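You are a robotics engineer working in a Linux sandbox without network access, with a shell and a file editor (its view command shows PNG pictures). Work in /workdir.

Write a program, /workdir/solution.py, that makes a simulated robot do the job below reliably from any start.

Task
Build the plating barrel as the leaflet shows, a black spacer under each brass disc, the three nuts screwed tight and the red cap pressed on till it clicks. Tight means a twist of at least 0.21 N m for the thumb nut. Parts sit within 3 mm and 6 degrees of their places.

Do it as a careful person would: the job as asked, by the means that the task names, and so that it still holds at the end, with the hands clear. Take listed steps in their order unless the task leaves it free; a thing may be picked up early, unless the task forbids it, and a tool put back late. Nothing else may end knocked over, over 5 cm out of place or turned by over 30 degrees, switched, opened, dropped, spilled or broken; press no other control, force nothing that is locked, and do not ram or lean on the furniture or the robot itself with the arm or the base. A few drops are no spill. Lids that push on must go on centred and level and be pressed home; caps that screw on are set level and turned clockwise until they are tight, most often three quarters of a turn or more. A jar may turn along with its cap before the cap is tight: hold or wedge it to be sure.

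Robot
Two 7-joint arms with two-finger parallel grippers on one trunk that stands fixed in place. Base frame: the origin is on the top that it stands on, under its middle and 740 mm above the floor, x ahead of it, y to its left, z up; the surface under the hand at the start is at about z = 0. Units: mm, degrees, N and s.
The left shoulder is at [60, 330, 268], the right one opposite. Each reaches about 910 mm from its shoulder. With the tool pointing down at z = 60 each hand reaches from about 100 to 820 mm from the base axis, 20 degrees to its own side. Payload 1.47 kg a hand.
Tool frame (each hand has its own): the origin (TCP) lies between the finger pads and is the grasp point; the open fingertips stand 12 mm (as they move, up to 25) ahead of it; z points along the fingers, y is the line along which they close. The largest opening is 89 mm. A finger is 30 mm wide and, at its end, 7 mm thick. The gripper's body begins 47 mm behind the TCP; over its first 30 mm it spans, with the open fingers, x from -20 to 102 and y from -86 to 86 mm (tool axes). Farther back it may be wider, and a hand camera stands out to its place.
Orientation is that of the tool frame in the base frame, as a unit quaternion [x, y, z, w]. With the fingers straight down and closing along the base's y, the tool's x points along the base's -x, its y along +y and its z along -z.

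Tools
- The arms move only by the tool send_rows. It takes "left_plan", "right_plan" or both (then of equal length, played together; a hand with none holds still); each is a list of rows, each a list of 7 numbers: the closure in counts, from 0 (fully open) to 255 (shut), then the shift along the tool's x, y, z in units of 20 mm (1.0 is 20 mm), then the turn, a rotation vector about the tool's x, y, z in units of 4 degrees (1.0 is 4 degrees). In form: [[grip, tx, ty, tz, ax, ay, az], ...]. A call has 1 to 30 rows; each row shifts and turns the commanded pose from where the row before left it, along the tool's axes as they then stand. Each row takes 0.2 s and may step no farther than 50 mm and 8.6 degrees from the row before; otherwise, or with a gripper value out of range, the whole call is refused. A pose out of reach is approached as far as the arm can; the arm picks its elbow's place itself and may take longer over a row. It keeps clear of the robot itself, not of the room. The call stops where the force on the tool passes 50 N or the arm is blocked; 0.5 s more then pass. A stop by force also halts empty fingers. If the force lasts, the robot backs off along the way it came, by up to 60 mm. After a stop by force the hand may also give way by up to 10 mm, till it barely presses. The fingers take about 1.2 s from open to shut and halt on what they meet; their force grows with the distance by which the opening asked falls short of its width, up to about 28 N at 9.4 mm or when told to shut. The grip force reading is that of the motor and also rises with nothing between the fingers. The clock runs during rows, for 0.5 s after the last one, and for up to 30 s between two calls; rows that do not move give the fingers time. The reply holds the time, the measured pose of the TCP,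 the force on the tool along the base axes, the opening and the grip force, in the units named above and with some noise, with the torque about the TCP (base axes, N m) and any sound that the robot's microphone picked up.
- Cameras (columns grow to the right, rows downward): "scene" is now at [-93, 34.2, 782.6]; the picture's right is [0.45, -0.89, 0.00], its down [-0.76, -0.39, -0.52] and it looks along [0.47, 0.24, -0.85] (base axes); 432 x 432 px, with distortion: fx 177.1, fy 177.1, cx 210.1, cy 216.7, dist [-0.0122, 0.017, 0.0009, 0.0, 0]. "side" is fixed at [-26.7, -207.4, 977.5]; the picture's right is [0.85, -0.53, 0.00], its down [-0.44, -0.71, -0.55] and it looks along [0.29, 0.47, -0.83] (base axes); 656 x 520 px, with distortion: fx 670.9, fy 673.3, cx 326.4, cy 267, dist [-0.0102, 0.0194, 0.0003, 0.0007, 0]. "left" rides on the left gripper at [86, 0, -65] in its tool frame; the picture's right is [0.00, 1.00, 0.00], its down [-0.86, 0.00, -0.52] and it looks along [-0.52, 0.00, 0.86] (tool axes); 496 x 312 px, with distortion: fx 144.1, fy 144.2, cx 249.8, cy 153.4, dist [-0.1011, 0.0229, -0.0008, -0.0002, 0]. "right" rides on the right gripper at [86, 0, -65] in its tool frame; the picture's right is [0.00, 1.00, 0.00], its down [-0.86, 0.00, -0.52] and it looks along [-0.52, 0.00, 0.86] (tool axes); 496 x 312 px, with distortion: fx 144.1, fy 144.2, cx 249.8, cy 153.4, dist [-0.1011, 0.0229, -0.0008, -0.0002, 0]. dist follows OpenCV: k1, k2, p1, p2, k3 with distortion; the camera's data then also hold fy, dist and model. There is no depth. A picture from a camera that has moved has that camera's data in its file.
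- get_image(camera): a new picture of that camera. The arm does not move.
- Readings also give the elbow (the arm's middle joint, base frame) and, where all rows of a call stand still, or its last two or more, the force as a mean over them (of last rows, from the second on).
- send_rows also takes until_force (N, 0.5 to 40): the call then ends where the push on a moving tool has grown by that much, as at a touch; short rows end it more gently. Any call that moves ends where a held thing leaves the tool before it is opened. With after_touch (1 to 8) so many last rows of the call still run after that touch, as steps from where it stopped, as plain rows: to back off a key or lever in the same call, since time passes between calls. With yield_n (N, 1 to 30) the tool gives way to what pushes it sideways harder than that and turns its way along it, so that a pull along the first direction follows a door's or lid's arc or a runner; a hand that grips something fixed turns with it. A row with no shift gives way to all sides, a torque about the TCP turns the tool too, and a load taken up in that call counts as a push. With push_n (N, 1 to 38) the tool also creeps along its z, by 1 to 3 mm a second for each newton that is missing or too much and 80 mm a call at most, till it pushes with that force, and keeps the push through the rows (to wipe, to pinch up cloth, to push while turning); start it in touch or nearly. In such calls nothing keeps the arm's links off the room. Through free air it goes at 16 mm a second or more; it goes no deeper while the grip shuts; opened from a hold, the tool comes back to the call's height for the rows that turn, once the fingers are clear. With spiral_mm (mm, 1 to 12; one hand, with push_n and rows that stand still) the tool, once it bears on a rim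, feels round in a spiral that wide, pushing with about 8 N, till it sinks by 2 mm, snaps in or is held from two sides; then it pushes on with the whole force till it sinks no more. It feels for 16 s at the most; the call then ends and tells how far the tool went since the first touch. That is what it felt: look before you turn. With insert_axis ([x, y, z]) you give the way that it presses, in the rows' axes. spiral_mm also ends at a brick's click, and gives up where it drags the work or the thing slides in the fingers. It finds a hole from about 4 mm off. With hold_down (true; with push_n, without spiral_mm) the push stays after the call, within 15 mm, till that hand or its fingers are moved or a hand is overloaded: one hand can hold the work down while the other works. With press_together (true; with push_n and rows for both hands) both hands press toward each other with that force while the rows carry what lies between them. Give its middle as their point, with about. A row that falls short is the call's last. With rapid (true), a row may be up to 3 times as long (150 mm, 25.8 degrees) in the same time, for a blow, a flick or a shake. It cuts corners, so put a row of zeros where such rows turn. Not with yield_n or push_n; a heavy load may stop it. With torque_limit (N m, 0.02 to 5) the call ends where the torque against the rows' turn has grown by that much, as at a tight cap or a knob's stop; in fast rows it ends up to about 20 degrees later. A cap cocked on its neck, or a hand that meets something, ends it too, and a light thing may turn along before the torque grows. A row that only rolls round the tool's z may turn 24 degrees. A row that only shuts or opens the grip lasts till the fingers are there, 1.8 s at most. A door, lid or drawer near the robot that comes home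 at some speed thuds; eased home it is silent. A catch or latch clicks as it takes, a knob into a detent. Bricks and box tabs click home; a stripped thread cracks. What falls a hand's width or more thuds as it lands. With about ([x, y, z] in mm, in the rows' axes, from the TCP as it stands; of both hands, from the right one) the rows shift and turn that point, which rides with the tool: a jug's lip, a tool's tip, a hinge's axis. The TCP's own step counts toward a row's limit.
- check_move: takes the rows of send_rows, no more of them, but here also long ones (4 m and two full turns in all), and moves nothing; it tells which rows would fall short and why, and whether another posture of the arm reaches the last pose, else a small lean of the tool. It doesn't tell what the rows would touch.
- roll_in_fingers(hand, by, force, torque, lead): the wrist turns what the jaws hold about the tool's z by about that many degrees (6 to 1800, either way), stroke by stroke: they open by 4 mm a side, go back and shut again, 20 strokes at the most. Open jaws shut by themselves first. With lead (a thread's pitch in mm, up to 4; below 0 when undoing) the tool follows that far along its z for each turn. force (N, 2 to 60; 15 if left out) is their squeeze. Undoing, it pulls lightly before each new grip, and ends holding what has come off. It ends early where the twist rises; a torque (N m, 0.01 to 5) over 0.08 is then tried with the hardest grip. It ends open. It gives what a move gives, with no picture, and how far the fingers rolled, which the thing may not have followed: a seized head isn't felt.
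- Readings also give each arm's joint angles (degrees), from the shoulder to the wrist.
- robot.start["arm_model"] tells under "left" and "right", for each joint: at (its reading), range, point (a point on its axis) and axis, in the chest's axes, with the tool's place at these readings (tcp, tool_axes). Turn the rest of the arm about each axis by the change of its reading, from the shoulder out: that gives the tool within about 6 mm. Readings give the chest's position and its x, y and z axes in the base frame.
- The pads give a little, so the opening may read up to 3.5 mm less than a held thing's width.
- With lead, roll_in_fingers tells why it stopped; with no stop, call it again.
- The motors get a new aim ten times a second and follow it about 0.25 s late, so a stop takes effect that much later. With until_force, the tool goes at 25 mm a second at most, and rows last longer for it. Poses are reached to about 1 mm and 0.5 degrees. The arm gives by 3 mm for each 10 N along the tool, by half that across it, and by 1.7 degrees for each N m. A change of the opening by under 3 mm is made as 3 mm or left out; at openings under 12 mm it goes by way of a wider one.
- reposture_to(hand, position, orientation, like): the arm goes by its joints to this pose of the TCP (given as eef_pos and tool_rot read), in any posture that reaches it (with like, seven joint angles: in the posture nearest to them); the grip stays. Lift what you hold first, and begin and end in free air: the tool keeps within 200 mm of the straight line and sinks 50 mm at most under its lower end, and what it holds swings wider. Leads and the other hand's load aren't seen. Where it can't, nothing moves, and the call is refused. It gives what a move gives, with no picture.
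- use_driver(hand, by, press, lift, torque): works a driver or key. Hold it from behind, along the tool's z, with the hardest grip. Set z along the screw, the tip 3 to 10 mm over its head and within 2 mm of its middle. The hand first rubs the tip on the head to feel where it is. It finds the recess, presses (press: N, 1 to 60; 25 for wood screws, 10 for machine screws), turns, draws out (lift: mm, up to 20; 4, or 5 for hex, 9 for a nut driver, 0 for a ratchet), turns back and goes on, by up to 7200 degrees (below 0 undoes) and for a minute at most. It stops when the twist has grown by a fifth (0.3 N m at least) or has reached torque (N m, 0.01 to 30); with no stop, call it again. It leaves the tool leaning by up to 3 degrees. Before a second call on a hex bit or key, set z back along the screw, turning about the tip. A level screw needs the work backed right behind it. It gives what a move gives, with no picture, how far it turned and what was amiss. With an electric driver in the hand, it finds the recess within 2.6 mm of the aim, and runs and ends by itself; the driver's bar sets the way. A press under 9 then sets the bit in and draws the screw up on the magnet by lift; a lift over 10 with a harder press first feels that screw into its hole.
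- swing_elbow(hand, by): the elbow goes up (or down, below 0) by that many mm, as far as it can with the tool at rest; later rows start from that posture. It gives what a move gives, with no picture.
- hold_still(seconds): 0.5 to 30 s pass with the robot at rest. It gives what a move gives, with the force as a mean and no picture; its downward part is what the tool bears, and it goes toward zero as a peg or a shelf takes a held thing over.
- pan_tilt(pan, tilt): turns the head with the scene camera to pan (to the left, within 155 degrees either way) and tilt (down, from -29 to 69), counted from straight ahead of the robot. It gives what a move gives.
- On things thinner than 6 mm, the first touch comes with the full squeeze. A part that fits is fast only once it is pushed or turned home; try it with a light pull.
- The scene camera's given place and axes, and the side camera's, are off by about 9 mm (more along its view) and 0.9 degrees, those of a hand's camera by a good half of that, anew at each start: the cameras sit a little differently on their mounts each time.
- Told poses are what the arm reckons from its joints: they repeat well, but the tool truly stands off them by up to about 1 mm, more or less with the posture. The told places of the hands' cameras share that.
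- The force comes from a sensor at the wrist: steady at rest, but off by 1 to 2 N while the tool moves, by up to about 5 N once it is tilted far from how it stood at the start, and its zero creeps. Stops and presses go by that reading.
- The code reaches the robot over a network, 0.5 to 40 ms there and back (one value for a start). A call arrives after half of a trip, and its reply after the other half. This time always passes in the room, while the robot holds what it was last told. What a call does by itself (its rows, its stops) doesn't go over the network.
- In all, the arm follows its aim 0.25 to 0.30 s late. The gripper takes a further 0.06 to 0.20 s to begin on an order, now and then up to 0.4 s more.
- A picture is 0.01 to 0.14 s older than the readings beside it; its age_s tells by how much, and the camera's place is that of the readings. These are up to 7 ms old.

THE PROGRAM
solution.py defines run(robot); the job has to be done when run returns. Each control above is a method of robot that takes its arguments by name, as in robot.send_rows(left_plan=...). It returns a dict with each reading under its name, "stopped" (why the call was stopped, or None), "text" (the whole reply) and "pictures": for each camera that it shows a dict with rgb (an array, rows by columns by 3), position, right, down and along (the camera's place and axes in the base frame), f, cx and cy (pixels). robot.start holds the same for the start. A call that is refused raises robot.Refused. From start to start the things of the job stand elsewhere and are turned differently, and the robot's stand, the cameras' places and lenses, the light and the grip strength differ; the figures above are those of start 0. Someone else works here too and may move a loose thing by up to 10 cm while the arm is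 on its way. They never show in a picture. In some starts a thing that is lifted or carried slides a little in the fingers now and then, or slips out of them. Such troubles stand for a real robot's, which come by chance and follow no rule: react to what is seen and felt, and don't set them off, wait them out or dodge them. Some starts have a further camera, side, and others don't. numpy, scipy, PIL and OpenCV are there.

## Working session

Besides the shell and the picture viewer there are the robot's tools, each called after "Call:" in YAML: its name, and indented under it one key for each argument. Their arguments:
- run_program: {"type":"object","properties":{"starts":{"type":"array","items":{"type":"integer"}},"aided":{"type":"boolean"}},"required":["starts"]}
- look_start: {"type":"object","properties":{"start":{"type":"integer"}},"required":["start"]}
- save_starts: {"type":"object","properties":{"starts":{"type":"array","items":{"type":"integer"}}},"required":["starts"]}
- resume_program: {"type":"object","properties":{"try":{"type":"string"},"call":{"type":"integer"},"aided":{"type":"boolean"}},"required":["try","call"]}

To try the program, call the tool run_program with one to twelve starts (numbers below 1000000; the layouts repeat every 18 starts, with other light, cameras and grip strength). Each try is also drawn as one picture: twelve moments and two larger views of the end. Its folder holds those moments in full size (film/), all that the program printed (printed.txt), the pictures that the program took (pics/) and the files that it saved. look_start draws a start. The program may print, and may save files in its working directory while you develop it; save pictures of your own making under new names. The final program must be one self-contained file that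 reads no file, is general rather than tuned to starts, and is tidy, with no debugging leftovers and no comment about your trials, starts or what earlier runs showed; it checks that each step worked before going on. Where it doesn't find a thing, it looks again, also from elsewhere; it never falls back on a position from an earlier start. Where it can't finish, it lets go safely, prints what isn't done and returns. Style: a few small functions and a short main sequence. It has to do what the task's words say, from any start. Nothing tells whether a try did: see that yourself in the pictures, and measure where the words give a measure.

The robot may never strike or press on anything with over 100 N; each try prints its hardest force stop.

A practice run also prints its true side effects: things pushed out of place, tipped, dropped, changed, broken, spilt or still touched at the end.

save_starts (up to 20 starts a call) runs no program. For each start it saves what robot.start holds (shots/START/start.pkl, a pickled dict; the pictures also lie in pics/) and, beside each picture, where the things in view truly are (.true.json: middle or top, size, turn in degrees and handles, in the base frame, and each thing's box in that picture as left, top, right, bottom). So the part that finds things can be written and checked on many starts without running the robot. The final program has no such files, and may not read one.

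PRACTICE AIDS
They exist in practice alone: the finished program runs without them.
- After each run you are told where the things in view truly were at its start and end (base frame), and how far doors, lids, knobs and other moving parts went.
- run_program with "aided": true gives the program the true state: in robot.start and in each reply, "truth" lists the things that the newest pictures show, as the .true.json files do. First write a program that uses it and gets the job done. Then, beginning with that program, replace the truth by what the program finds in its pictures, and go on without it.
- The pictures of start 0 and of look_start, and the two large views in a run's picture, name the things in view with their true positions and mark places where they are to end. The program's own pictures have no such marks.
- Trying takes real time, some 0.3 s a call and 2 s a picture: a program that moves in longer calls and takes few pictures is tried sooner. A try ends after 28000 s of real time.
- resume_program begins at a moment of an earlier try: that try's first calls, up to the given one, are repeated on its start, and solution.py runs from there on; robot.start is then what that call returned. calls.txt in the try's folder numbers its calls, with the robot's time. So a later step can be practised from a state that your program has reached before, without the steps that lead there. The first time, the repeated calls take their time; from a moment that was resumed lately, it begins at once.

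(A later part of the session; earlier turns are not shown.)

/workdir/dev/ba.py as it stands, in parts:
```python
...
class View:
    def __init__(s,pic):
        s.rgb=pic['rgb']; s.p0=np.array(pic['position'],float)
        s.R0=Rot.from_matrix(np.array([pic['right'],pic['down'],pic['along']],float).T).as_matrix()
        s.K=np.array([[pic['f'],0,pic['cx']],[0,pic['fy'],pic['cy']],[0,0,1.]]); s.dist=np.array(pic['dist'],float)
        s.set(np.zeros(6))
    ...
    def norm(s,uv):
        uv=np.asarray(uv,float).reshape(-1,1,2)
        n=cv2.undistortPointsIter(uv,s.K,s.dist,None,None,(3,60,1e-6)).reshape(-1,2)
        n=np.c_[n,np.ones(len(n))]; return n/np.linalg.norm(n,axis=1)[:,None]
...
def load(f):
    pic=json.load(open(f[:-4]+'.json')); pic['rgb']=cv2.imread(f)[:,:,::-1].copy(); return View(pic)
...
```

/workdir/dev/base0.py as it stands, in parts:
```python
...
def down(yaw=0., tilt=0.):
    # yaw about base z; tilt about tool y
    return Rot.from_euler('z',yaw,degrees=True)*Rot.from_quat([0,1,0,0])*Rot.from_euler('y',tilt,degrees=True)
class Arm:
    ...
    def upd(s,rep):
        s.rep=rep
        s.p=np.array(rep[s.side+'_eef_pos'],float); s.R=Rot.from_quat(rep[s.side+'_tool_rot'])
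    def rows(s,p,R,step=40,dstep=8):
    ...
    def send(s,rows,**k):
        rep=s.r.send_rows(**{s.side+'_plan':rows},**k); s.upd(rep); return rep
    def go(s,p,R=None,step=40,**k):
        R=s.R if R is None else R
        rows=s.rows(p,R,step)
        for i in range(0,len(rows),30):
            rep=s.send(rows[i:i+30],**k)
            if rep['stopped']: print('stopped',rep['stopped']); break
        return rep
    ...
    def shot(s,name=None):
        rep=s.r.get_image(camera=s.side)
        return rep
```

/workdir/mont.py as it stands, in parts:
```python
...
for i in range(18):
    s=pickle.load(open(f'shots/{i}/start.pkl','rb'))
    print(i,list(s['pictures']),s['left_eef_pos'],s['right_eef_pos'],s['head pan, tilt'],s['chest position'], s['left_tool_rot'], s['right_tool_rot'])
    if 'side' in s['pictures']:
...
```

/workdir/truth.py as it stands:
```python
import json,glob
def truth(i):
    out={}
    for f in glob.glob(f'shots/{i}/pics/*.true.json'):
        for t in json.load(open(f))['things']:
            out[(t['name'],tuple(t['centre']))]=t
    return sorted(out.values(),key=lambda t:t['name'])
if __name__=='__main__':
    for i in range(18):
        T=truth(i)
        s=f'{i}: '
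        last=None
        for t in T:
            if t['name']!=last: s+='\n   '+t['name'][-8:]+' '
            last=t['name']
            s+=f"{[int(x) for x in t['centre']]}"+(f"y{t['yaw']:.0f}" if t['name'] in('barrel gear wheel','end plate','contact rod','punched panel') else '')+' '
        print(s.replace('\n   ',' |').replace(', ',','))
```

```bash
cd /workdir; python3 - <<'E'
import pickle,cv2,numpy as np
for k,(a,b) in enumerate([(0,6),(6,12),(12,18)]):
    ims=[]
    for i in range(a,b):
        s=pickle.load(open(f'shots/{i}/start.pkl','rb'))
        for c in ('left','right'):
            p=s['pictures'][c]; im=p['rgb'].copy(); cv2.putText(im,f'{i}{c[0]}',(5,20),0,.6,(255,0,0),2); ims.append(im)
            print(i,c,im.shape,p['f'],p['fy'],p['cx'],p['cy'],p['dist'],np.round(p['position']-np.array(s[c+'_eef_pos']),1),p['along'])
    ims=[cv2.resize(x,(496,312)) for x in ims]
    cv2.imwrite(f'view/hand{k}.png',np.vstack([np.hstack(ims[i:i+3]) for i in range(0,12,3)])[:,:,::-1])
E
```

```text
0 left (312, 496, 3) 144.1 144.2 249.8 153.4 [-0.1011  0.0229 -0.0008 -0.0002  0.    ] [-86.2   0.3  65.7] [ 0.516  -0.0009 -0.8566]
0 right (312, 496, 3) 144.1 144.2 249.8 153.4 [-0.1011  0.0229 -0.0008 -0.0002  0.    ] [-86.1   0.   64.7] [ 0.5155 -0.0016 -0.8569]
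1 left (312, 496, 3) 144.1 144.2 249.8 153.4 [-0.1011  0.0229 -0.0008 -0.0002  0.    ] [-86.4   0.   65.6] [ 5.172e-01 -1.000e-04 -8.559e-01]
1 right (312, 496, 3) 144.1 144.2 249.8 153.4 [-0.1011  0.0229 -0.0008 -0.0002  0.    ] [-86.3   0.3  64.4] [ 0.5176 -0.0011 -0.8557]
2 left (312, 496, 3) 144.1 144.2 249.8 153.4 [-0.1011  0.0229 -0.0008 -0.0002  0.    ] [-86.7   0.1  65.3] [ 5.177e-01  4.000e-04 -8.555e-01]
2 right (312, 496, 3) 144.1 144.2 249.8 153.4 [-0.1011  0.0229 -0.0008 -0.0002  0.    ] [-86.3   0.   64.3] [ 5.174e-01  2.000e-04 -8.557e-01]
3 left (312, 496, 3) 144.1 144.2 249.8 153.4 [-0.1011  0.0229 -0.0008 -0.0002  0.    ] [-86.3   0.4  65.6] [ 0.5186  0.0017 -0.855 ]
3 right (312, 496, 3) 144.1 144.2 249.8 153.4 [-0.1011  0.0229 -0.0008 -0.0002  0.    ] [-86.1   0.   64.6] [ 0.518   0.0032 -0.8554]
4 left (312, 496, 3) 144.1 144.2 249.8 153.4 [-0.1011  0.0229 -0.0008 -0.0002  0.    ] [-86.5   0.2  65.3] [ 0.5186 -0.0015 -0.855 ]
4 right (312, 496, 3) 144.1 144.2 249.8 153.4 [-0.1011  0.0229 -0.0008 -0.0002  0.    ] [-85.8   0.2  64.7] [ 0.5173 -0.0015 -0.8558]
5 left (312, 496, 3) 144.1 144.2 249.8 153.4 [-0.1011  0.0229 -0.0008 -0.0002  0.    ] [-86.1  -0.3  65.2] [ 5.188e-01  3.000e-04 -8.548e-01]
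5 right (312, 496, 3) 144.1 144.2 249.8 153.4 [-0.1011  0.0229 -0.0008 -0.0002  0.    ] [-86.8  -0.5  64.5] [ 5.171e-01  3.000e-04 -8.559e-01]
6 left (312, 496, 3) 144.1 144.2 249.8 153.4 [-0.1011  0.0229 -0.0008 -0.0002  0.    ] [-86.5   0.1  65.7] [ 5.167e-01 -2.000e-04 -8.562e-01]
6 right (312, 496, 3) 144.1 144.2 249.8 153.4 [-0.1011  0.0229 -0.0008 -0.0002  0.    ] [-86.4   0.7  64.5] [ 0.5175 -0.0015 -0.8557]
7 left (312, 496, 3) 144.1 144.2 249.8 153.4 [-0.1011  0.0229 -0.0008 -0.0002  0.    ] [-86.4   0.   65.8] [ 5.17e-01  1.00e-04 -8.56e-01]
7 right (312, 496, 3) 144.1 144.2 249.8 153.4 [-0.1011  0.0229 -0.0008 -0.0002  0.    ] [-86.6  -0.1  64.7] [ 5.179e-01 -4.000e-04 -8.555e-01]
8 left (312, 496, 3) 144.1 144.2 249.8 153.4 [-0.1011  0.0229 -0.0008 -0.0002  0.    ] [-86.4   0.3  65.2] [ 0.5188  0.001  -0.8549]
8 right (312, 496, 3) 144.1 144.2 249.8 153.4 [-0.1011  0.0229 -0.0008 -0.0002  0.    ] [-85.8  -0.2  64.5] [ 5.167e-01 -5.000e-04 -8.562e-01]
9 left (312, 496, 3) 144.1 144.2 249.8 153.4 [-0.1011  0.0229 -0.0008 -0.0002  0.    ] [-86.3  -0.2  65.6] [ 5.168e-01  4.000e-04 -8.562e-01]
9 right (312, 496, 3) 144.1 144.2 249.8 153.4 [-0.1011  0.0229 -0.0008 -0.0002  0.    ] [-86.7   0.6  64.5] [ 0.5167 -0.0038 -0.8561]
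10 left (312, 496, 3) 144.1 144.2 249.8 153.4 [-0.1011  0.0229 -0.0008 -0.0002  0.    ] [-86.3  -0.2  65.5] [ 5.171e-01 -2.000e-04 -8.560e-01]
10 right (312, 496, 3) 144.1 144.2 249.8 153.4 [-0.1011  0.0229 -0.0008 -0.0002  0.    ] [-86.5   0.   64.7] [ 0.517 -0.    -0.856]
11 left (312, 496, 3) 144.1 144.2 249.8 153.4 [-0.1011  0.0229 -0.0008 -0.0002  0.    ] [-86.5   0.   65.6] [ 0.5175  0.0028 -0.8556]
11 right (312, 496, 3) 144.1 144.2 249.8 153.4 [-0.1011  0.0229 -0.0008 -0.0002  0.    ] [-85.9   0.1  64.3] [ 0.5184  0.0011 -0.8552]
12 left (312, 496, 3) 144.1 144.2 249.8 153.4 [-0.1011  0.0229 -0.0008 -0.0002  0.    ] [-86.3   0.4  65.6] [ 0.5183 -0.0025 -0.8552]
12 right (312, 496, 3) 144.1 144.2 249.8 153.4 [-0.1011  0.0229 -0.0008 -0.0002  0.    ] [-85.8   0.1  64.6] [ 0.5177  0.     -0.8556]
13 left (312, 496, 3) 144.1 144.2 249.8 153.4 [-0.1011  0.0229 -0.0008 -0.0002  0.    ] [-86.    0.3  65.2] [ 0.5189 -0.0019 -0.8549]
13 right (312, 496, 3) 144.1 144.2 249.8 153.4 [-0.1011  0.0229 -0.0008 -0.0002  0.    ] [-86.2  -0.3  64.6] [ 5.169e-01  3.000e-04 -8.560e-01]
14 left (312, 496, 3) 144.1 144.2 249.8 153.4 [-0.1011  0.0229 -0.0008 -0.0002  0.    ] [-86.4   0.1  65.2] [ 0.5184 -0.0025 -0.8552]
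14 right (312, 496, 3) 144.1 144.2 249.8 153.4 [-0.1011  0.0229 -0.0008 -0.0002  0.    ] [-86.1  -0.1  64.6] [ 0.5179 -0.0011 -0.8554]
15 left (312, 496, 3) 144.1 144.2 249.8 153.4 [-0.1011  0.0229 -0.0008 -0.0002  0.    ] [-86.5   0.3  65.7] [ 5.156e-01  4.000e-04 -8.569e-01]
15 right (312, 496, 3) 144.1 144.2 249.8 153.4 [-0.1011  0.0229 -0.0008 -0.0002  0.    ] [-85.8  -0.1  64.5] [ 5.157e-01  3.000e-04 -8.568e-01]
16 left (312, 496, 3) 144.1 144.2 249.8 153.4 [-0.1011  0.0229 -0.0008 -0.0002  0.    ] [-86.4  -0.3  65.5] [ 5.175e-01  4.000e-04 -8.556e-01]
16 right (312, 496, 3) 144.1 144.2 249.8 153.4 [-0.1011  0.0229 -0.0008 -0.0002  0.    ] [-87.    0.1  64.2] [ 5.179e-01 -2.000e-04 -8.554e-01]
17 left (312, 496, 3) 144.1 144.2 249.8 153.4 [-0.1011  0.0229 -0.0008 -0.0002  0.    ] [-85.7  -0.7  65.9] [ 5.136e-01  4.000e-04 -8.580e-01]
17 right (312, 496, 3) 144.1 144.2 249.8 153.4 [-0.1011  0.0229 -0.0008 -0.0002  0.    ] [-86.3  -0.4  64.6] [ 5.162e-01  1.000e-04 -8.565e-01]
```

View /workdir/view/hand0.png

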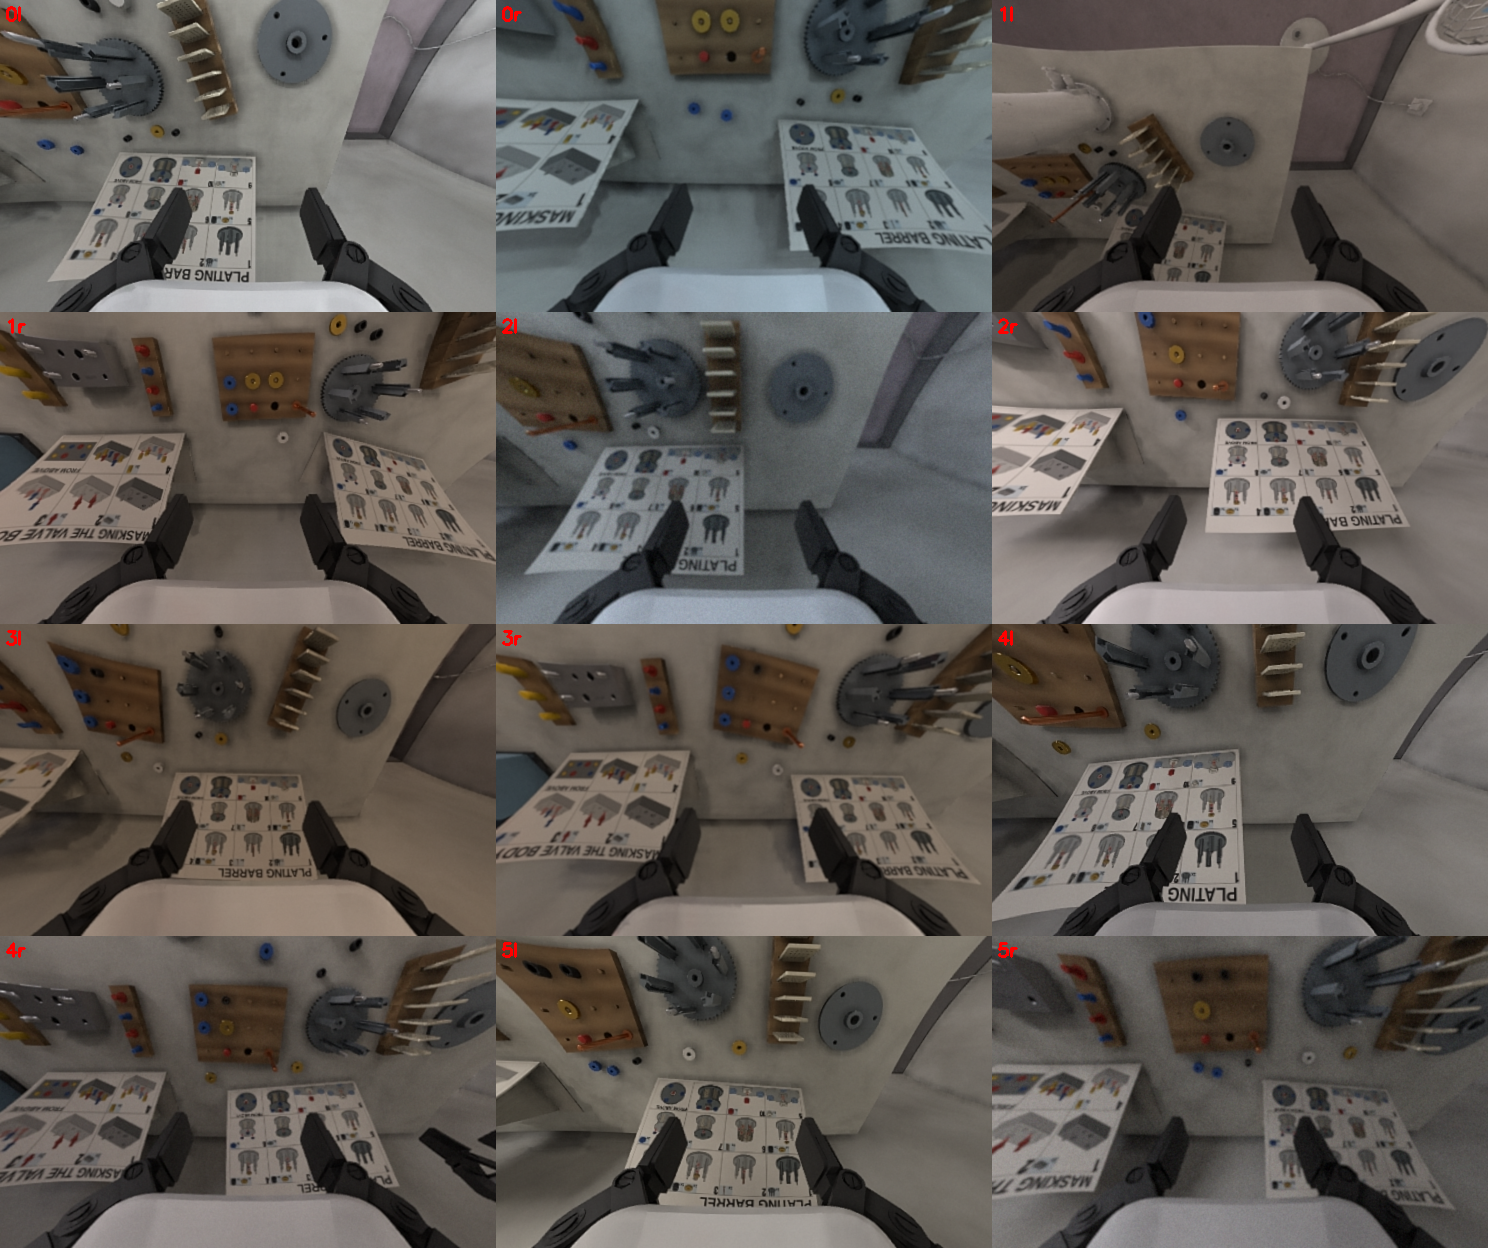

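View /workdir/view/hand2.png

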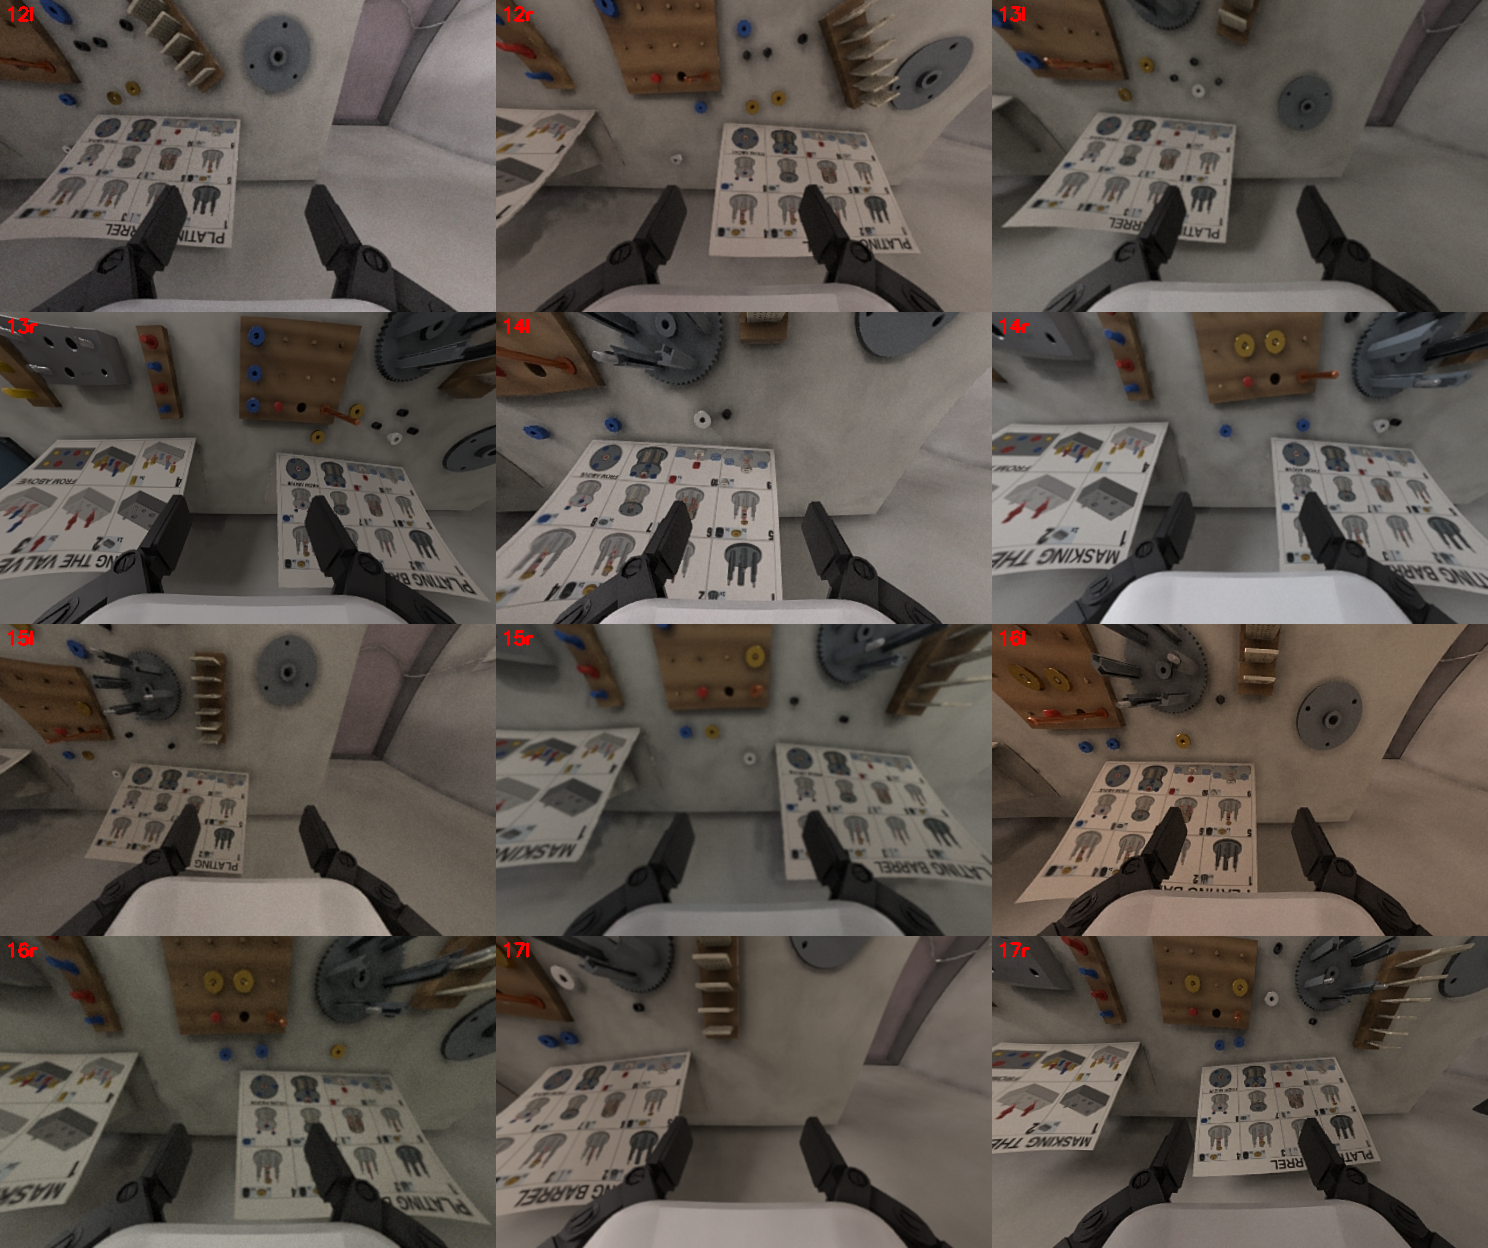

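```bash
cd /workdir; cat dev/base0.py > solution.py; cat >> solution.py <<'E'
def run(robot):
    L=Arm(robot,'left'); R=Arm(robot,'right')
    shots=[]
    def snap(a,tag):
        a.send([[a.grip,0,0,0,0,0,0]])
        rep=a.shot(); shots.append(dict(tag=tag,pic=rep['pictures'][a.side],rep=a.rep)); print('snap',len(shots)-1,tag,a.p,a.R.as_quat().round(3))
    def cam(a,c,yaw,tilt,tag):
        Rt=down(yaw,tilt); a.go(np.array(c)-Rt.apply([86,0,-65]),Rt); snap(a,tag)
    R.go([400,-300,350],down())
    W=np.array([300,238,0.])
    L.go([350,300,260],down(-45))
    for yaw in (-45,-90,-135,-180,-225,-270,-315):
        cam(L,W+[0,0,225],yaw,0,'wheel')
        L.go(W+[0,0,165],down(yaw)); snap(L,'wheel')
    for yaw in (-270,-180,-90):
        cam(L,W+[0,0,340],yaw,0,'wheel')
    # side views of the wheel
    L.go([330,100,300],down(-90))
    L.go([330,60,300],down(-180))
    L.go([300,60,300],down(-270))
    cam(L,[250,70,130],-290,-30,'side')
    cam(L,[240,40,90],-290,-45,'side')
    L.go([260,60,300],down(-270))
    L.go([300,-30,300],down(-90))
    cam(L,[288,-30,130],-90,0,'tray')
    cam(L,[288,-1,120],-90,0,'tray')
    cam(L,[350,-57,125],-90,0,'tray')
    L.go([350,-100,300],down(-90))
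    cam(L,[470,-100,110],-90,0,'nut')
    cam(L,[470,-60,80+20],-90,0,'nut')
    L.go([470,-150,300],down(-90))
    L.go([350,300,300],down(-90))
    L.go([237,614,250],down(-90))
    for yaw in (0,-90,-180):
        L.go([237,614,160],down(yaw))
        cam(L,[237,614,180],yaw,0,'plate')
        L.go([237,614,60],down(yaw)); snap(L,'plate')
        L.go([237,614,160],down(yaw))
    pickle.dump(shots,open('shots.pkl','wb'))
E
```

```text
(no output)
```

Call:
run_program:
  starts: [0]

```text
start 0: the program ran to its end; ended at 94 s after 107 calls; force stops 0; side effects: none; picture: runs/004_start0/film.png
truly, at the start (base frame, mm): barrel gear wheel middle [300.0, 238.0, 65.0], turned -91.0 degrees; punched panel middle [197.0, 415.0, 53.0], turned -77.0 degrees; punched panel middle [230.0, 423.0, 53.0], turned -77.0 degrees; punched panel middle [263.0, 431.0, 53.0], turned -77.0 degrees; punched panel middle [296.0, 438.0, 53.0], turned -77.0 degrees; punched panel middle [329.0, 446.0, 53.0], turned -77.0 degrees; punched panel middle [363.0, 454.0, 53.0], turned -77.0 degrees; contact rod middle [350.0, 55.0, 74.0], turned -90.0 degrees; spacer middle [432.0, 322.0, 8.0], turned -93.0 degrees; contact disc middle [429.0, 268.0, 4.0], turned -123.0 degrees; spacer middle [447.0, 171.0, 8.0], turned 116.0 degrees; contact disc middle [288.0, -1.0, 22.0], turned -90.0 degrees; spacer middle [170.0, 223.0, 8.0], turned -7.0 degrees; contact disc middle [288.0, -57.0, 22.0], turned -90.0 degrees; end plate middle [237.0, 614.0, 12.0], turned 161.0 degrees; bearing bush middle [161.0, 284.0, 11.0], turned -16.0 degrees
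truly, at the end (base frame, mm): barrel gear wheel middle [300.0, 238.0, 65.0], turned -91.0 degrees; punched panel middle [197.0, 415.0, 53.0], turned -77.0 degrees; punched panel middle [230.0, 423.0, 53.0], turned -77.0 degrees; punched panel middle [263.0, 431.0, 53.0], turned -77.0 degrees; punched panel middle [296.0, 438.0, 53.0], turned -77.0 degrees; punched panel middle [329.0, 446.0, 53.0], turned -77.0 degrees; punched panel middle [363.0, 454.0, 53.0], turned -77.0 degrees; contact rod middle [350.0, 55.0, 74.0], turned -90.0 degrees; spacer middle [432.0, 322.0, 8.0], turned -93.0 degrees; contact disc middle [429.0, 268.0, 4.0], turned -123.0 degrees; spacer middle [447.0, 171.0, 8.0], turned 116.0 degrees; contact disc middle [288.0, -1.0, 22.0], turned -90.0 degrees; spacer middle [170.0, 223.0, 8.0], turned -7.0 degrees; contact disc middle [288.0, -57.0, 22.0], turned -90.0 degrees; end plate middle [237.0, 614.0, 12.0], turned 161.0 degrees; bearing bush middle [161.0, 284.0, 11.0], turned -16.0 degrees
snap 0 wheel [360.2 176.1 161.2] [ 0.384  0.923 -0.004  0.003]
snap 1 wheel [300.  238.1 165. ] [ 0.383  0.924 -0.001  0.   ]
snap 2 wheel [299.6 151.8 160.2] [ 0.706  0.708  0.002 -0.003]
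snap 3 wheel [300.3 238.2 164.1] [ 0.707  0.708 -0.001  0.001]
snap 4 wheel [239.7 177.  160.3] [ 0.924  0.383 -0.001  0.   ]
snap 5 wheel [299.9 238.8 164.9] [ 0.924  0.383 -0.001 -0.001]
snap 6 wheel [213.9 237.8 159.7] [1.    0.001 0.002 0.002]
snap 7 wheel [300.  236.8 164.9] [ 1.    -0.003 -0.001 -0.003]
snap 8 wheel [239.6 299.7 160.2] [ 0.924 -0.382  0.     0.002]
snap 9 wheel [299.5 237.4 164.6] [ 0.924 -0.382  0.001 -0.001]
snap 10 wheel [300.2 324.1 159.8] [ 0.707 -0.707 -0.001 -0.001]
snap 11 wheel [299.3 237.7 165.6] [ 0.707 -0.707 -0.001 -0.001]
snap 12 wheel [361.3 298.7 159.8] [-0.382  0.924 -0.001 -0.001]
snap 13 wheel [299.9 238.6 165. ] [-0.382  0.924 -0.001 -0.001]
snap 14 wheel [299.6 323.7 275.1] [-0.707  0.708 -0.001  0.002]
snap 15 wheel [214.5 237.3 274.7] [ 1.     0.002 -0.003  0.002]
snap 16 wheel [299.9 152.4 275.4] [0.707 0.707 0.002 0.   ]
snap 17 side [286.9 170.2 117.1] [-0.553  0.792  0.148  0.212]
snap 18 side [276.5 140.2 104.3] [-0.53   0.756  0.219  0.315]
snap 19 tray [ 287.8 -116.5   65.4] [ 0.707  0.707 -0.001  0.001]
snap 20 tray [287.6 -86.8  55. ] [ 0.707  0.707  0.    -0.001]
snap 21 tray [ 330.6 -124.    58.9] [ 0.707  0.707 -0.001  0.002]
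snap 22 nut [ 353.6 -102.7  289. ] [ 0.705  0.71  -0.001 -0.002]
snap 23 nut [ 372.5 -108.5  246. ] [ 0.705  0.71  -0.001  0.002]
snap 24 plate [303.6 436.7 245.6] [ 0.48   0.877  0.001 -0.001]
snap 25 plate [302.2 439.6 242.7] [ 0.469  0.883  0.001 -0.002]
snap 26 plate [294.  455.8 236.4] [ 0.426  0.905  0.001 -0.01 ]
snap 27 plate [294.  455.8 236.4] [ 0.43   0.903  0.001 -0.01 ]
snap 28 plate [292.7 456.3 238.3] [ 0.438  0.899  0.003 -0.014]
snap 29 plate [292.7 456.3 238.4] [ 0.438  0.899  0.003 -0.014]
```

```bash
cd /workdir; python3 - <<'E'
import pickle,numpy as np
from scipy.spatial.transform import Rotation as Rot
S=pickle.load(open('runs/004_start0/shots.pkl','rb'))
for i,s in enumerate(S):
    r=s['rep']; p=s['pic']; R=Rot.from_quat(r['left_tool_rot'])
    C=np.array([p['right'],p['down'],p['along']]).T
    print(i,s['tag'],r['left_joint angles'],r['left_elbow'],R.inv().apply(p['position']-np.array(r['left_eef_pos'])).round(2),(R.inv()*Rot.from_matrix(C)).as_euler('zyx',degrees=True).round(2),[ (k,v) for k,v in r.items() if not k.startswith(('left_','right_','chest','head','text','time','pict','stopped'))])
E
```

```text
0 wheel [-9.5, -25.7, 35.5, 149.0, 18.8, 53.5, 146.7] [-21.9, 285.1, 551.2] [ 86.35   0.32 -65.35] [ 9.009e+01 -3.107e+01  2.000e-02] [("left joints allow a turn about the tool's z of", [360.0, -60.0])]
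1 wheel [-5.7, -44.8, 26.0, 161.4, 20.6, 62.0, 138.2] [-110.0, 289.8, 508.9] [ 86.43   0.61 -65.77] [ 90.2  -31.04   0.11] [("left joints allow a turn about the tool's z of", [360.0, -70.0])]
2 wheel [8.2, -32.8, 28.1, 155.3, 17.6, 55.9, 112.4] [-61.8, 323.1, 539.0] [ 86.66   0.25 -65.49] [ 9.012e+01 -3.112e+01  6.000e-02] [("left joints allow a turn about the tool's z of", [350.0, -100.0])]
3 wheel [3.9, -42.3, 16.7, 162.1, 13.3, 59.6, 99.7] [-101.0, 326.1, 518.9] [ 8.682e+01  2.000e-02 -6.555e+01] [ 90.15 -31.18   0.11] [("left joints allow a turn about the tool's z of", [350.0, -110.0])]
4 wheel [23.5, -48.2, 16.9, 165.5, 14.3, 62.2, 73.2] [-115.9, 390.1, 501.3] [ 86.64  -0.36 -65.66] [ 90.2  -31.11   0.17] [("left joints allow a turn about the tool's z of", [320.0, -140.0])]
5 wheel [13.5, -41.1, 7.3, 162.1, 5.7, 58.9, 61.0] [-91.0, 358.9, 522.9] [ 8.641e+01  8.000e-02 -6.579e+01] [ 9.018e+01 -3.114e+01  4.000e-02] [("left joints allow a turn about the tool's z of", [310.0, -160.0])]
6 wheel [29.8, -66.5, 1.1, 173.6, 1.1, 72.6, 30.0] [-156.3, 452.0, 433.1] [ 8.646e+01  4.000e-02 -6.556e+01] [ 90.16 -31.24   0.16] [("left joints allow a turn about the tool's z of", [190.0, -140.0])]
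7 wheel [25.2, -40.6, -3.8, 162.0, -3.2, 58.7, 23.5] [-75.1, 396.9, 525.1] [ 86.27  -0.21 -65.87] [ 90.21 -31.12   0.1 ] [("left joints allow a turn about the tool's z of", [260.0, -200.0])]
8 wheel [27.4, -67.5, -17.8, 172.5, -16.9, 74.6, -19.9] [-156.0, 459.9, 426.1] [ 8.616e+01  1.000e-02 -6.577e+01] [ 90.1  -31.14   0.1 ] [("left joints allow a turn about the tool's z of", [130.0, -200.0])]
9 wheel [36.6, -42.3, -15.3, 162.2, -12.1, 59.5, -13.6] [-60.0, 436.1, 518.9] [ 86.2   -0.62 -65.91] [ 90.13 -31.11   0.12] [("left joints allow a turn about the tool's z of", [220.0, -250.0])]
10 wheel [36.1, -53.0, -33.8, 163.9, -29.0, 66.8, -63.5] [-91.0, 475.9, 479.0] [ 86.01  -0.1  -66.04] [ 9.014e+01 -3.112e+01  9.000e-02] [("left joints allow a turn about the tool's z of", [150.0, -300.0])]
11 wheel [47.5, -44.9, -25.7, 161.4, -20.4, 62.1, -51.5] [-39.9, 473.0, 508.9] [ 85.92  -0.3  -65.44] [ 9.014e+01 -3.113e+01  6.000e-02] [("left joints allow a turn about the tool's z of", [170.0, -290.0])]
12 wheel [55.0, -41.0, -47.1, 153.5, -32.9, 61.5, -102.0] [-3.1, 487.2, 513.2] [ 8.594e+01  2.000e-02 -6.568e+01] [ 9.010e+01 -3.115e+01  5.000e-02] [("left joints allow a turn about the tool's z of", [100.0, -360.0])]
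13 wheel [56.0, -48.4, -34.1, 160.9, -27.4, 64.7, -90.7] [-22.1, 504.1, 494.9] [ 85.94   0.17 -65.48] [ 9.006e+01 -3.114e+01  1.000e-02] [("left joints allow a turn about the tool's z of", [130.0, -340.0])]
14 wheel [38.4, -55.6, -24.5, 147.3, -20.3, 85.8, -64.7] [-94.9, 480.1, 473.0] [ 86.21  -0.4  -65.62] [ 9.011e+01 -3.121e+01  3.000e-02] [("left joints allow a turn about the tool's z of", [190.0, -360.0])]
15 wheel [15.0, -64.3, 9.0, 153.4, 8.4, 90.8, 19.2] [-175.0, 385.0, 441.9] [ 86.61  -0.29 -65.72] [ 90.19 -31.18   0.19] [("left joints allow a turn about the tool's z of", [320.0, -190.0])]
16 wheel [-16.1, -48.6, 38.1, 139.1, 27.5, 83.3, 98.0] [-116.0, 246.0, 492.9] [ 86.29   0.29 -65.56] [ 9.009e+01 -3.103e+01  8.000e-02] [("left joints allow a turn about the tool's z of", [360.0, -100.0])]
17 side [17.1, -18.2, 36.4, 153.7, -17.6, 58.3, -48.1] [1.9, 315.0, 559.8] [ 8.553e+01  3.000e-02 -6.536e+01] [ 90.21 -31.23   0.15] [("left joints allow a turn about the tool's z of", [130.0, -270.0])]
18 side [16.4, 3.9, 48.4, 141.2, -34.0, 75.4, -23.7] [101.1, 276.9, 558.2] [ 85.24   0.17 -65.22] [ 9.008e+01 -3.125e+01  5.000e-02] [("left joints allow a turn about the tool's z of", [150.0, -200.0])]
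19 tray [175.3, -65.6, -97.2, 115.4, -70.4, 73.6, -163.7] [333.1, 300.0, 383.0] [ 86.51   0.1  -65.74] [ 9.010e+01 -3.113e+01  5.000e-02] [("left joints allow a turn about the tool's z of", [10.0, -340.0])]
20 tray [169.9, -65.3, -96.9, 121.1, -71.4, 72.1, -163.6] [334.2, 326.0, 384.9] [ 86.59   0.41 -65.98] [ 90.15 -31.04   0.15] [("left joints allow a turn about the tool's z of", [10.0, -340.0])]
21 tray [175.3, -78.9, -91.8, 108.5, -80.1, 84.7, -166.9] [351.0, 302.1, 323.1] [ 86.42   0.49 -65.67] [ 9.012e+01 -3.103e+01  9.000e-02] [("left joints allow a turn about the tool's z of", [10.0, -340.0])]
22 nut [175.6, -62.8, -73.3, 91.1, -61.3, 104.4, -175.2] [317.2, 300.0, 415.0] [ 86.59   0.13 -65.58] [ 9.007e+01 -3.105e+01 -3.000e-02] [("left joints allow a turn about the tool's z of", [0.0, -360.0])]
23 nut [175.3, -68.1, -75.3, 93.4, -66.8, 102.0, -175.5] [330.0, 301.0, 389.9] [ 86.82   0.11 -65.67] [ 90.06 -31.16   0.1 ] [("left joints allow a turn about the tool's z of", [0.0, -360.0])]
24 plate [100.9, -115.8, -30.3, 137.8, -57.9, 147.7, -175.5] [140.0, 603.1, 181.1] [ 86.4    0.38 -65.67] [ 90.08 -31.06   0.12] [("left joints allow a turn about the tool's z of", [0.0, -360.0])]
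25 plate [99.1, -115.8, -31.1, 138.4, -58.2, 147.0, -175.5] [132.0, 605.0, 181.1] [ 8.650e+01 -5.000e-02 -6.551e+01] [ 9.001e+01 -3.118e+01  4.000e-02] [("left joints allow a turn about the tool's z of", [0.0, -360.0])]
26 plate [93.4, -115.5, -33.3, 139.1, -58.8, 146.1, -175.2] [105.2, 611.1, 182.0] [ 86.59   0.49 -65.58] [ 90.2  -31.08   0.17] [("left joints allow a turn about the tool's z of", [0.0, -360.0])]
27 plate [93.5, -115.6, -33.2, 139.1, -58.8, 146.1, -175.6] [106.1, 610.9, 181.2] [ 86.58   0.43 -65.48] [ 90.21 -31.09   0.16] [("left joints allow a turn about the tool's z of", [0.0, -360.0])]
28 plate [94.4, -115.4, -32.6, 138.8, -58.3, 147.1, -175.6] [110.1, 610.9, 182.0] [ 86.45   0.48 -65.53] [ 9.018e+01 -3.107e+01  6.000e-02] [("left joints allow a turn about the tool's z of", [0.0, -360.0])]
29 plate [94.4, -115.4, -32.6, 138.8, -58.3, 147.1, -175.6] [110.1, 610.9, 182.0] [ 86.45   0.48 -65.53] [ 9.018e+01 -3.107e+01  6.000e-02] [("left joints allow a turn about the tool's z of", [0.0, -360.0])]
```

View /workdir/runs/004_start0/film.png

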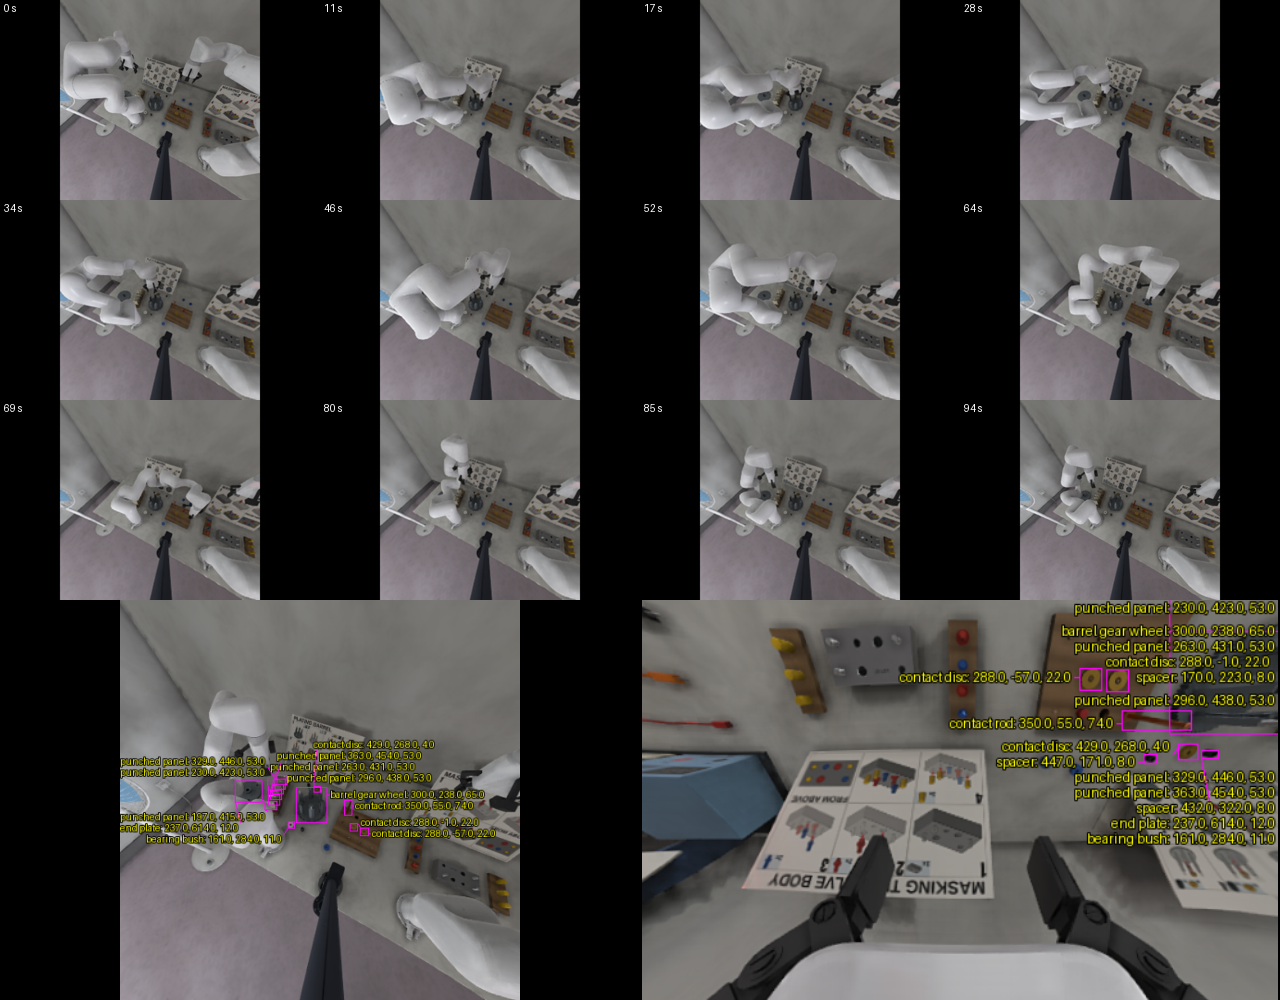

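```bash
cd /workdir; python3 - <<'E'
from truth import truth
import numpy as np
for i in range(18):
    T=truth(i); s=f'{i}: '; last=None
    for t in T:
        if t['name']!=last: s+=' |'+t['name'].split()[-1]+' '
        last=t['name']; x,y,_=t['centre']
        s+=f"{np.hypot(x-60,y-330):.0f}/{np.hypot(x-60,y+330):.0f} "
    print(s)
E
cat > dev/kin.py <<'E'
import numpy as np, pickle
from scipy.spatial.transform import Rotation as Rot
class Kin:
    def __init__(s,m,chest=(0,0,268.)):
        s.at=np.array(m['at']); s.rng=np.array(m['range']); s.pt=np.array(m['point'])+chest; s.ax=np.array(m['axis']); s.ax/=np.linalg.norm(s.ax,axis=1)[:,None]
        s.tcp=np.array(m['tcp'])+chest; s.R=Rot.from_matrix(np.array(m['tool_axes']).T).as_matrix()
    def fk(s,q):
        R=np.eye(3); t=np.zeros(3); pts=[]; axs=[]
        Rs=Rot.from_rotvec(s.ax*np.radians(np.array(q)-s.at)[:,None]).as_matrix()
        for p,a,Rj in zip(s.pt,s.ax,Rs):
            pts.append(R@p+t); axs.append(R@a)
            t=t+R@(p-Rj@p); R=R@Rj
        return R@s.tcp+t,R@s.R,np.array(pts),np.array(axs)
if __name__=='__main__':
    np.set_printoptions(suppress=True,precision=2)
    st=pickle.load(open('/workdir/shots/0/start.pkl','rb'))
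    for side in('left','right'):
        K=Kin(st['arm_model'][side])
        for q in ([0]*7,[0,0,0,90,0,90,0],[0,0,0,180,0,0,0],[10,0,0,90,0,90,0],[0,10,0,90,0,90,0],[0,0,0,90,0,90,10]):
            p,R,pts,axs=K.fk(q); print(side,q,p,R[:,0],R[:,2],pts[3],pts[5])
    K=Kin(st['arm_model']['left'])
    S=pickle.load(open('/workdir/runs/004_start0/shots.pkl','rb'))
    for s in S[::3]:
        p,R,pts,_=K.fk(s['rep']['left_joint angles']); print(p-s['rep']['left_eef_pos'],np.degrees((Rot.from_matrix(R)*Rot.from_quat(s['rep']['left_tool_rot']).inv()).as_rotvec()))
E
python3 dev/kin.py
```

```text
0:  |wheel 257/617  |bush 111/622  |disc 374/703 402/400 449/356  |rod 400/482  |plate 335/960  |panel 161/757 194/772 227/788 260/803 293/821 327/841  |spacer 372/751 418/633 153/564 
1:  |wheel 256/695  |bush 432/610  |disc 149/586 327/498 369/451  |rod 340/579  |plate 383/1033  |panel 160/813 183/827 211/844 239/861 268/878 299/897  |spacer 149/534 128/636 136/681 
2:  |wheel 295/559  |bush 425/573  |disc 138/577 283/399 550/310  |rod 501/431  |plate 311/860  |panel 171/662 205/672 239/683 273/695 307/709 341/725  |spacer 443/523 322/389 206/502 
3:  |wheel 366/426  |bush 674/462  |disc 744/407 514/176 460/502  |rod 594/358  |plate 277/804  |panel 152/595 185/594 219/594 252/596 286/600 319/606  |spacer 495/448 304/388 612/191 
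4:  |wheel 370/436  |bush 365/299  |disc 521/460 755/399 629/261  |rod 564/368  |plate 224/759  |panel 165/551 188/561 213/575 241/590 270/606 299/624  |spacer 300/376 377/328 605/204 
5:  |wheel 272/514  |bush 423/562  |disc 360/657 347/334 547/303  |rod 482/420  |plate 317/867  |panel 136/674 170/682 204/691 238/702 272/714 306/727  |spacer 537/468 471/291 524/253 
6:  |wheel 299/464  |bush 530/412  |disc 626/393 514/270 451/473  |rod 492/353  |plate 332/856  |panel 145/593 173/603 203/616 233/629 265/644 297/661  |spacer 413/253 189/477 555/112 
7:  |wheel 313/400  |bush 558/141  |disc 496/472 711/424 755/401  |rod 543/368  |plate 307/769  |panel 221/569 249/581 279/597 308/613 339/631 371/651  |spacer 608/404 466/223 560/435 
8:  |wheel 288/523  |bush 484/351  |disc 191/494 469/299 524/269  |rod 430/383  |plate 467/910  |panel 176/643 208/656 242/669 275/685 308/701 342/719  |spacer 522/462 606/423 464/527 
9:  |wheel 197/609  |bush 342/533  |disc 253/434 423/590 339/635  |rod 403/481  |plate 375/973  |panel 146/753 176/762 208/773 240/785 273/799 306/813  |spacer 456/563 304/374 426/318 
10:  |wheel 266/617  |bush 418/614  |disc 130/583 240/463 464/542  |rod 400/507  |plate 465/1023  |panel 134/736 167/752 201/769 234/786 268/805 302/825  |spacer 552/506 178/509 581/300 
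11:  |wheel 326/412  |bush 445/552  |disc 697/427 480/402 619/262  |rod 550/369  |plate 275/787  |panel 235/585 266/596 298/609 330/623 362/640 395/658  |spacer 541/458 776/298 585/121 
12:  |wheel 179/484  |bush 680/516  |disc 359/568 328/343 414/528  |rod 439/398  |plate 311/881  |panel 165/605 184/632 207/658 232/685 260/713 289/742  |spacer 303/489 340/452 232/547 
13:  |wheel 518/223  |bush 575/426  |disc 823/180 758/373 648/315  |rod 729/300  |plate 434/647  |panel 301/377 322/373 344/373 369/376 395/381 421/390  |spacer 524/438 541/368 607/370 
14:  |wheel 543/288  |bush 589/430  |disc 456/229 774/239 830/269  |rod 734/281  |plate 228/566  |panel 357/314 364/323 372/337 384/352 399/370 416/390  |spacer 550/447 585/114 627/188 
15:  |wheel 218/617  |bush 553/589  |disc 378/445 332/349 559/478  |rod 421/482  |plate 330/958  |panel 184/771 213/778 243/785 274/793 305/803 337/815  |spacer 160/523 371/702 381/568 
16:  |wheel 370/436  |bush 378/294  |disc 473/532 568/282 619/258  |rod 549/364  |plate 327/792  |panel 134/561 158/566 186/572 215/581 246/591 277/604  |spacer 341/554 262/433 573/134 
17:  |wheel 180/616  |bush 304/508  |disc 349/427 121/545 439/327  |rod 391/455  |plate 325/965  |panel 180/774 209/781 239/790 270/799 302/810 335/823  |spacer 288/639 232/478 180/483 
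left [0, 0, 0, 0, 0, 0, 0] [ -41.    329.98 1150.33] [-1.  0. -0.] [-0. -0.  1.] [112.5  330.04 561.04] [ 35.01 330.   903.59]
left [0, 0, 0, 90, 0, 90, 0] [531.06 330.   391.78] [1. 0. 0.] [ 0. -0. -1.] [112.5  330.04 561.04] [455.05 330.02 638.52]
left [0, 0, 0, 180, 0, 0, 0] [266.   330.04 -28.26] [1. 0. 0.] [ 0. -0. -1.] [112.5  330.04 561.04] [189.99 330.04 218.49]
left [10, 0, 0, 90, 0, 90, 0] [523.9  248.2  391.78] [ 0.98 -0.17  0.  ] [ 0. -0. -1.] [111.71 320.92 561.04] [449.05 261.42 638.52]
left [0, 10, 0, 90, 0, 90, 0] [545.4 330.  308.1] [ 0.98  0.   -0.17] [-0.17 -0.   -0.98] [162.59 330.04 547.47] [513.39 330.02 564.3 ]
left [0, 0, 0, 90, 0, 90, 10] [531.06 330.   391.78] [0.98 0.17 0.  ] [ 0. -0. -1.] [112.5  330.04 561.04] [455.05 330.02 638.52]
right [0, 0, 0, 0, 0, 0, 0] [ -41.06 -329.89 1150.26] [-1. -0. -0.] [-0.  0.  1.] [ 112.52 -330.02  561.  ] [  34.95 -329.95  903.46]
right [0, 0, 0, 90, 0, 90, 0] [ 530.99 -329.87  391.77] [1. 0. 0.] [ 0. -0. -1.] [ 112.52 -330.02  561.  ] [ 454.98 -329.93  638.57]
right [0, 0, 0, 180, 0, 0, 0] [ 266.1  -329.88  -28.26] [1. 0. 0.] [ 0.  0. -1.] [ 112.52 -330.02  561.  ] [ 190.09 -329.94  218.54]
right [10, 0, 0, 90, 0, 90, 0] [ 523.82 -248.09  391.77] [0.98 0.17 0.  ] [ 0.  0. -1.] [ 111.73 -320.9   561.  ] [ 448.97 -261.34  638.57]
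right [0, 10, 0, 90, 0, 90, 0] [ 545.33 -329.87  308.11] [ 0.98  0.   -0.17] [-0.17 -0.   -0.98] [ 162.6  -330.02  547.43] [ 513.33 -329.93  564.35]
right [0, 0, 0, 90, 0, 90, 10] [ 531.   -329.87  391.77] [ 0.98 -0.17  0.  ] [ 0. -0. -1.] [ 112.52 -330.02  561.  ] [ 454.98 -329.93  638.57]
[ 0.17 -0.28  0.19] [ 0.   -0.05 -0.  ]
[-0.26 -0.06 -0.3 ] [-0.14  0.03  0.03]
[ 0.25 -0.16  0.26] [ 0.04 -0.01 -0.02]
[-0.01  0.39 -0.21] [ 0.03 -0.05 -0.02]
[-0.07  0.04  0.1 ] [-0.06 -0.    0.01]
[ 0.24 -0.08  0.52] [ 0.   -0.07 -0.04]
[-0.18  0.17  0.29] [ 0.13 -0.02 -0.02]
[-0.23  0.08 -0.26] [ 0.11  0.03 -0.08]
[0.06 0.27 0.08] [-0.12  0.05  0.14]
[ 0.06 -0.24  0.03] [-0.14  0.02 -0.13]
```

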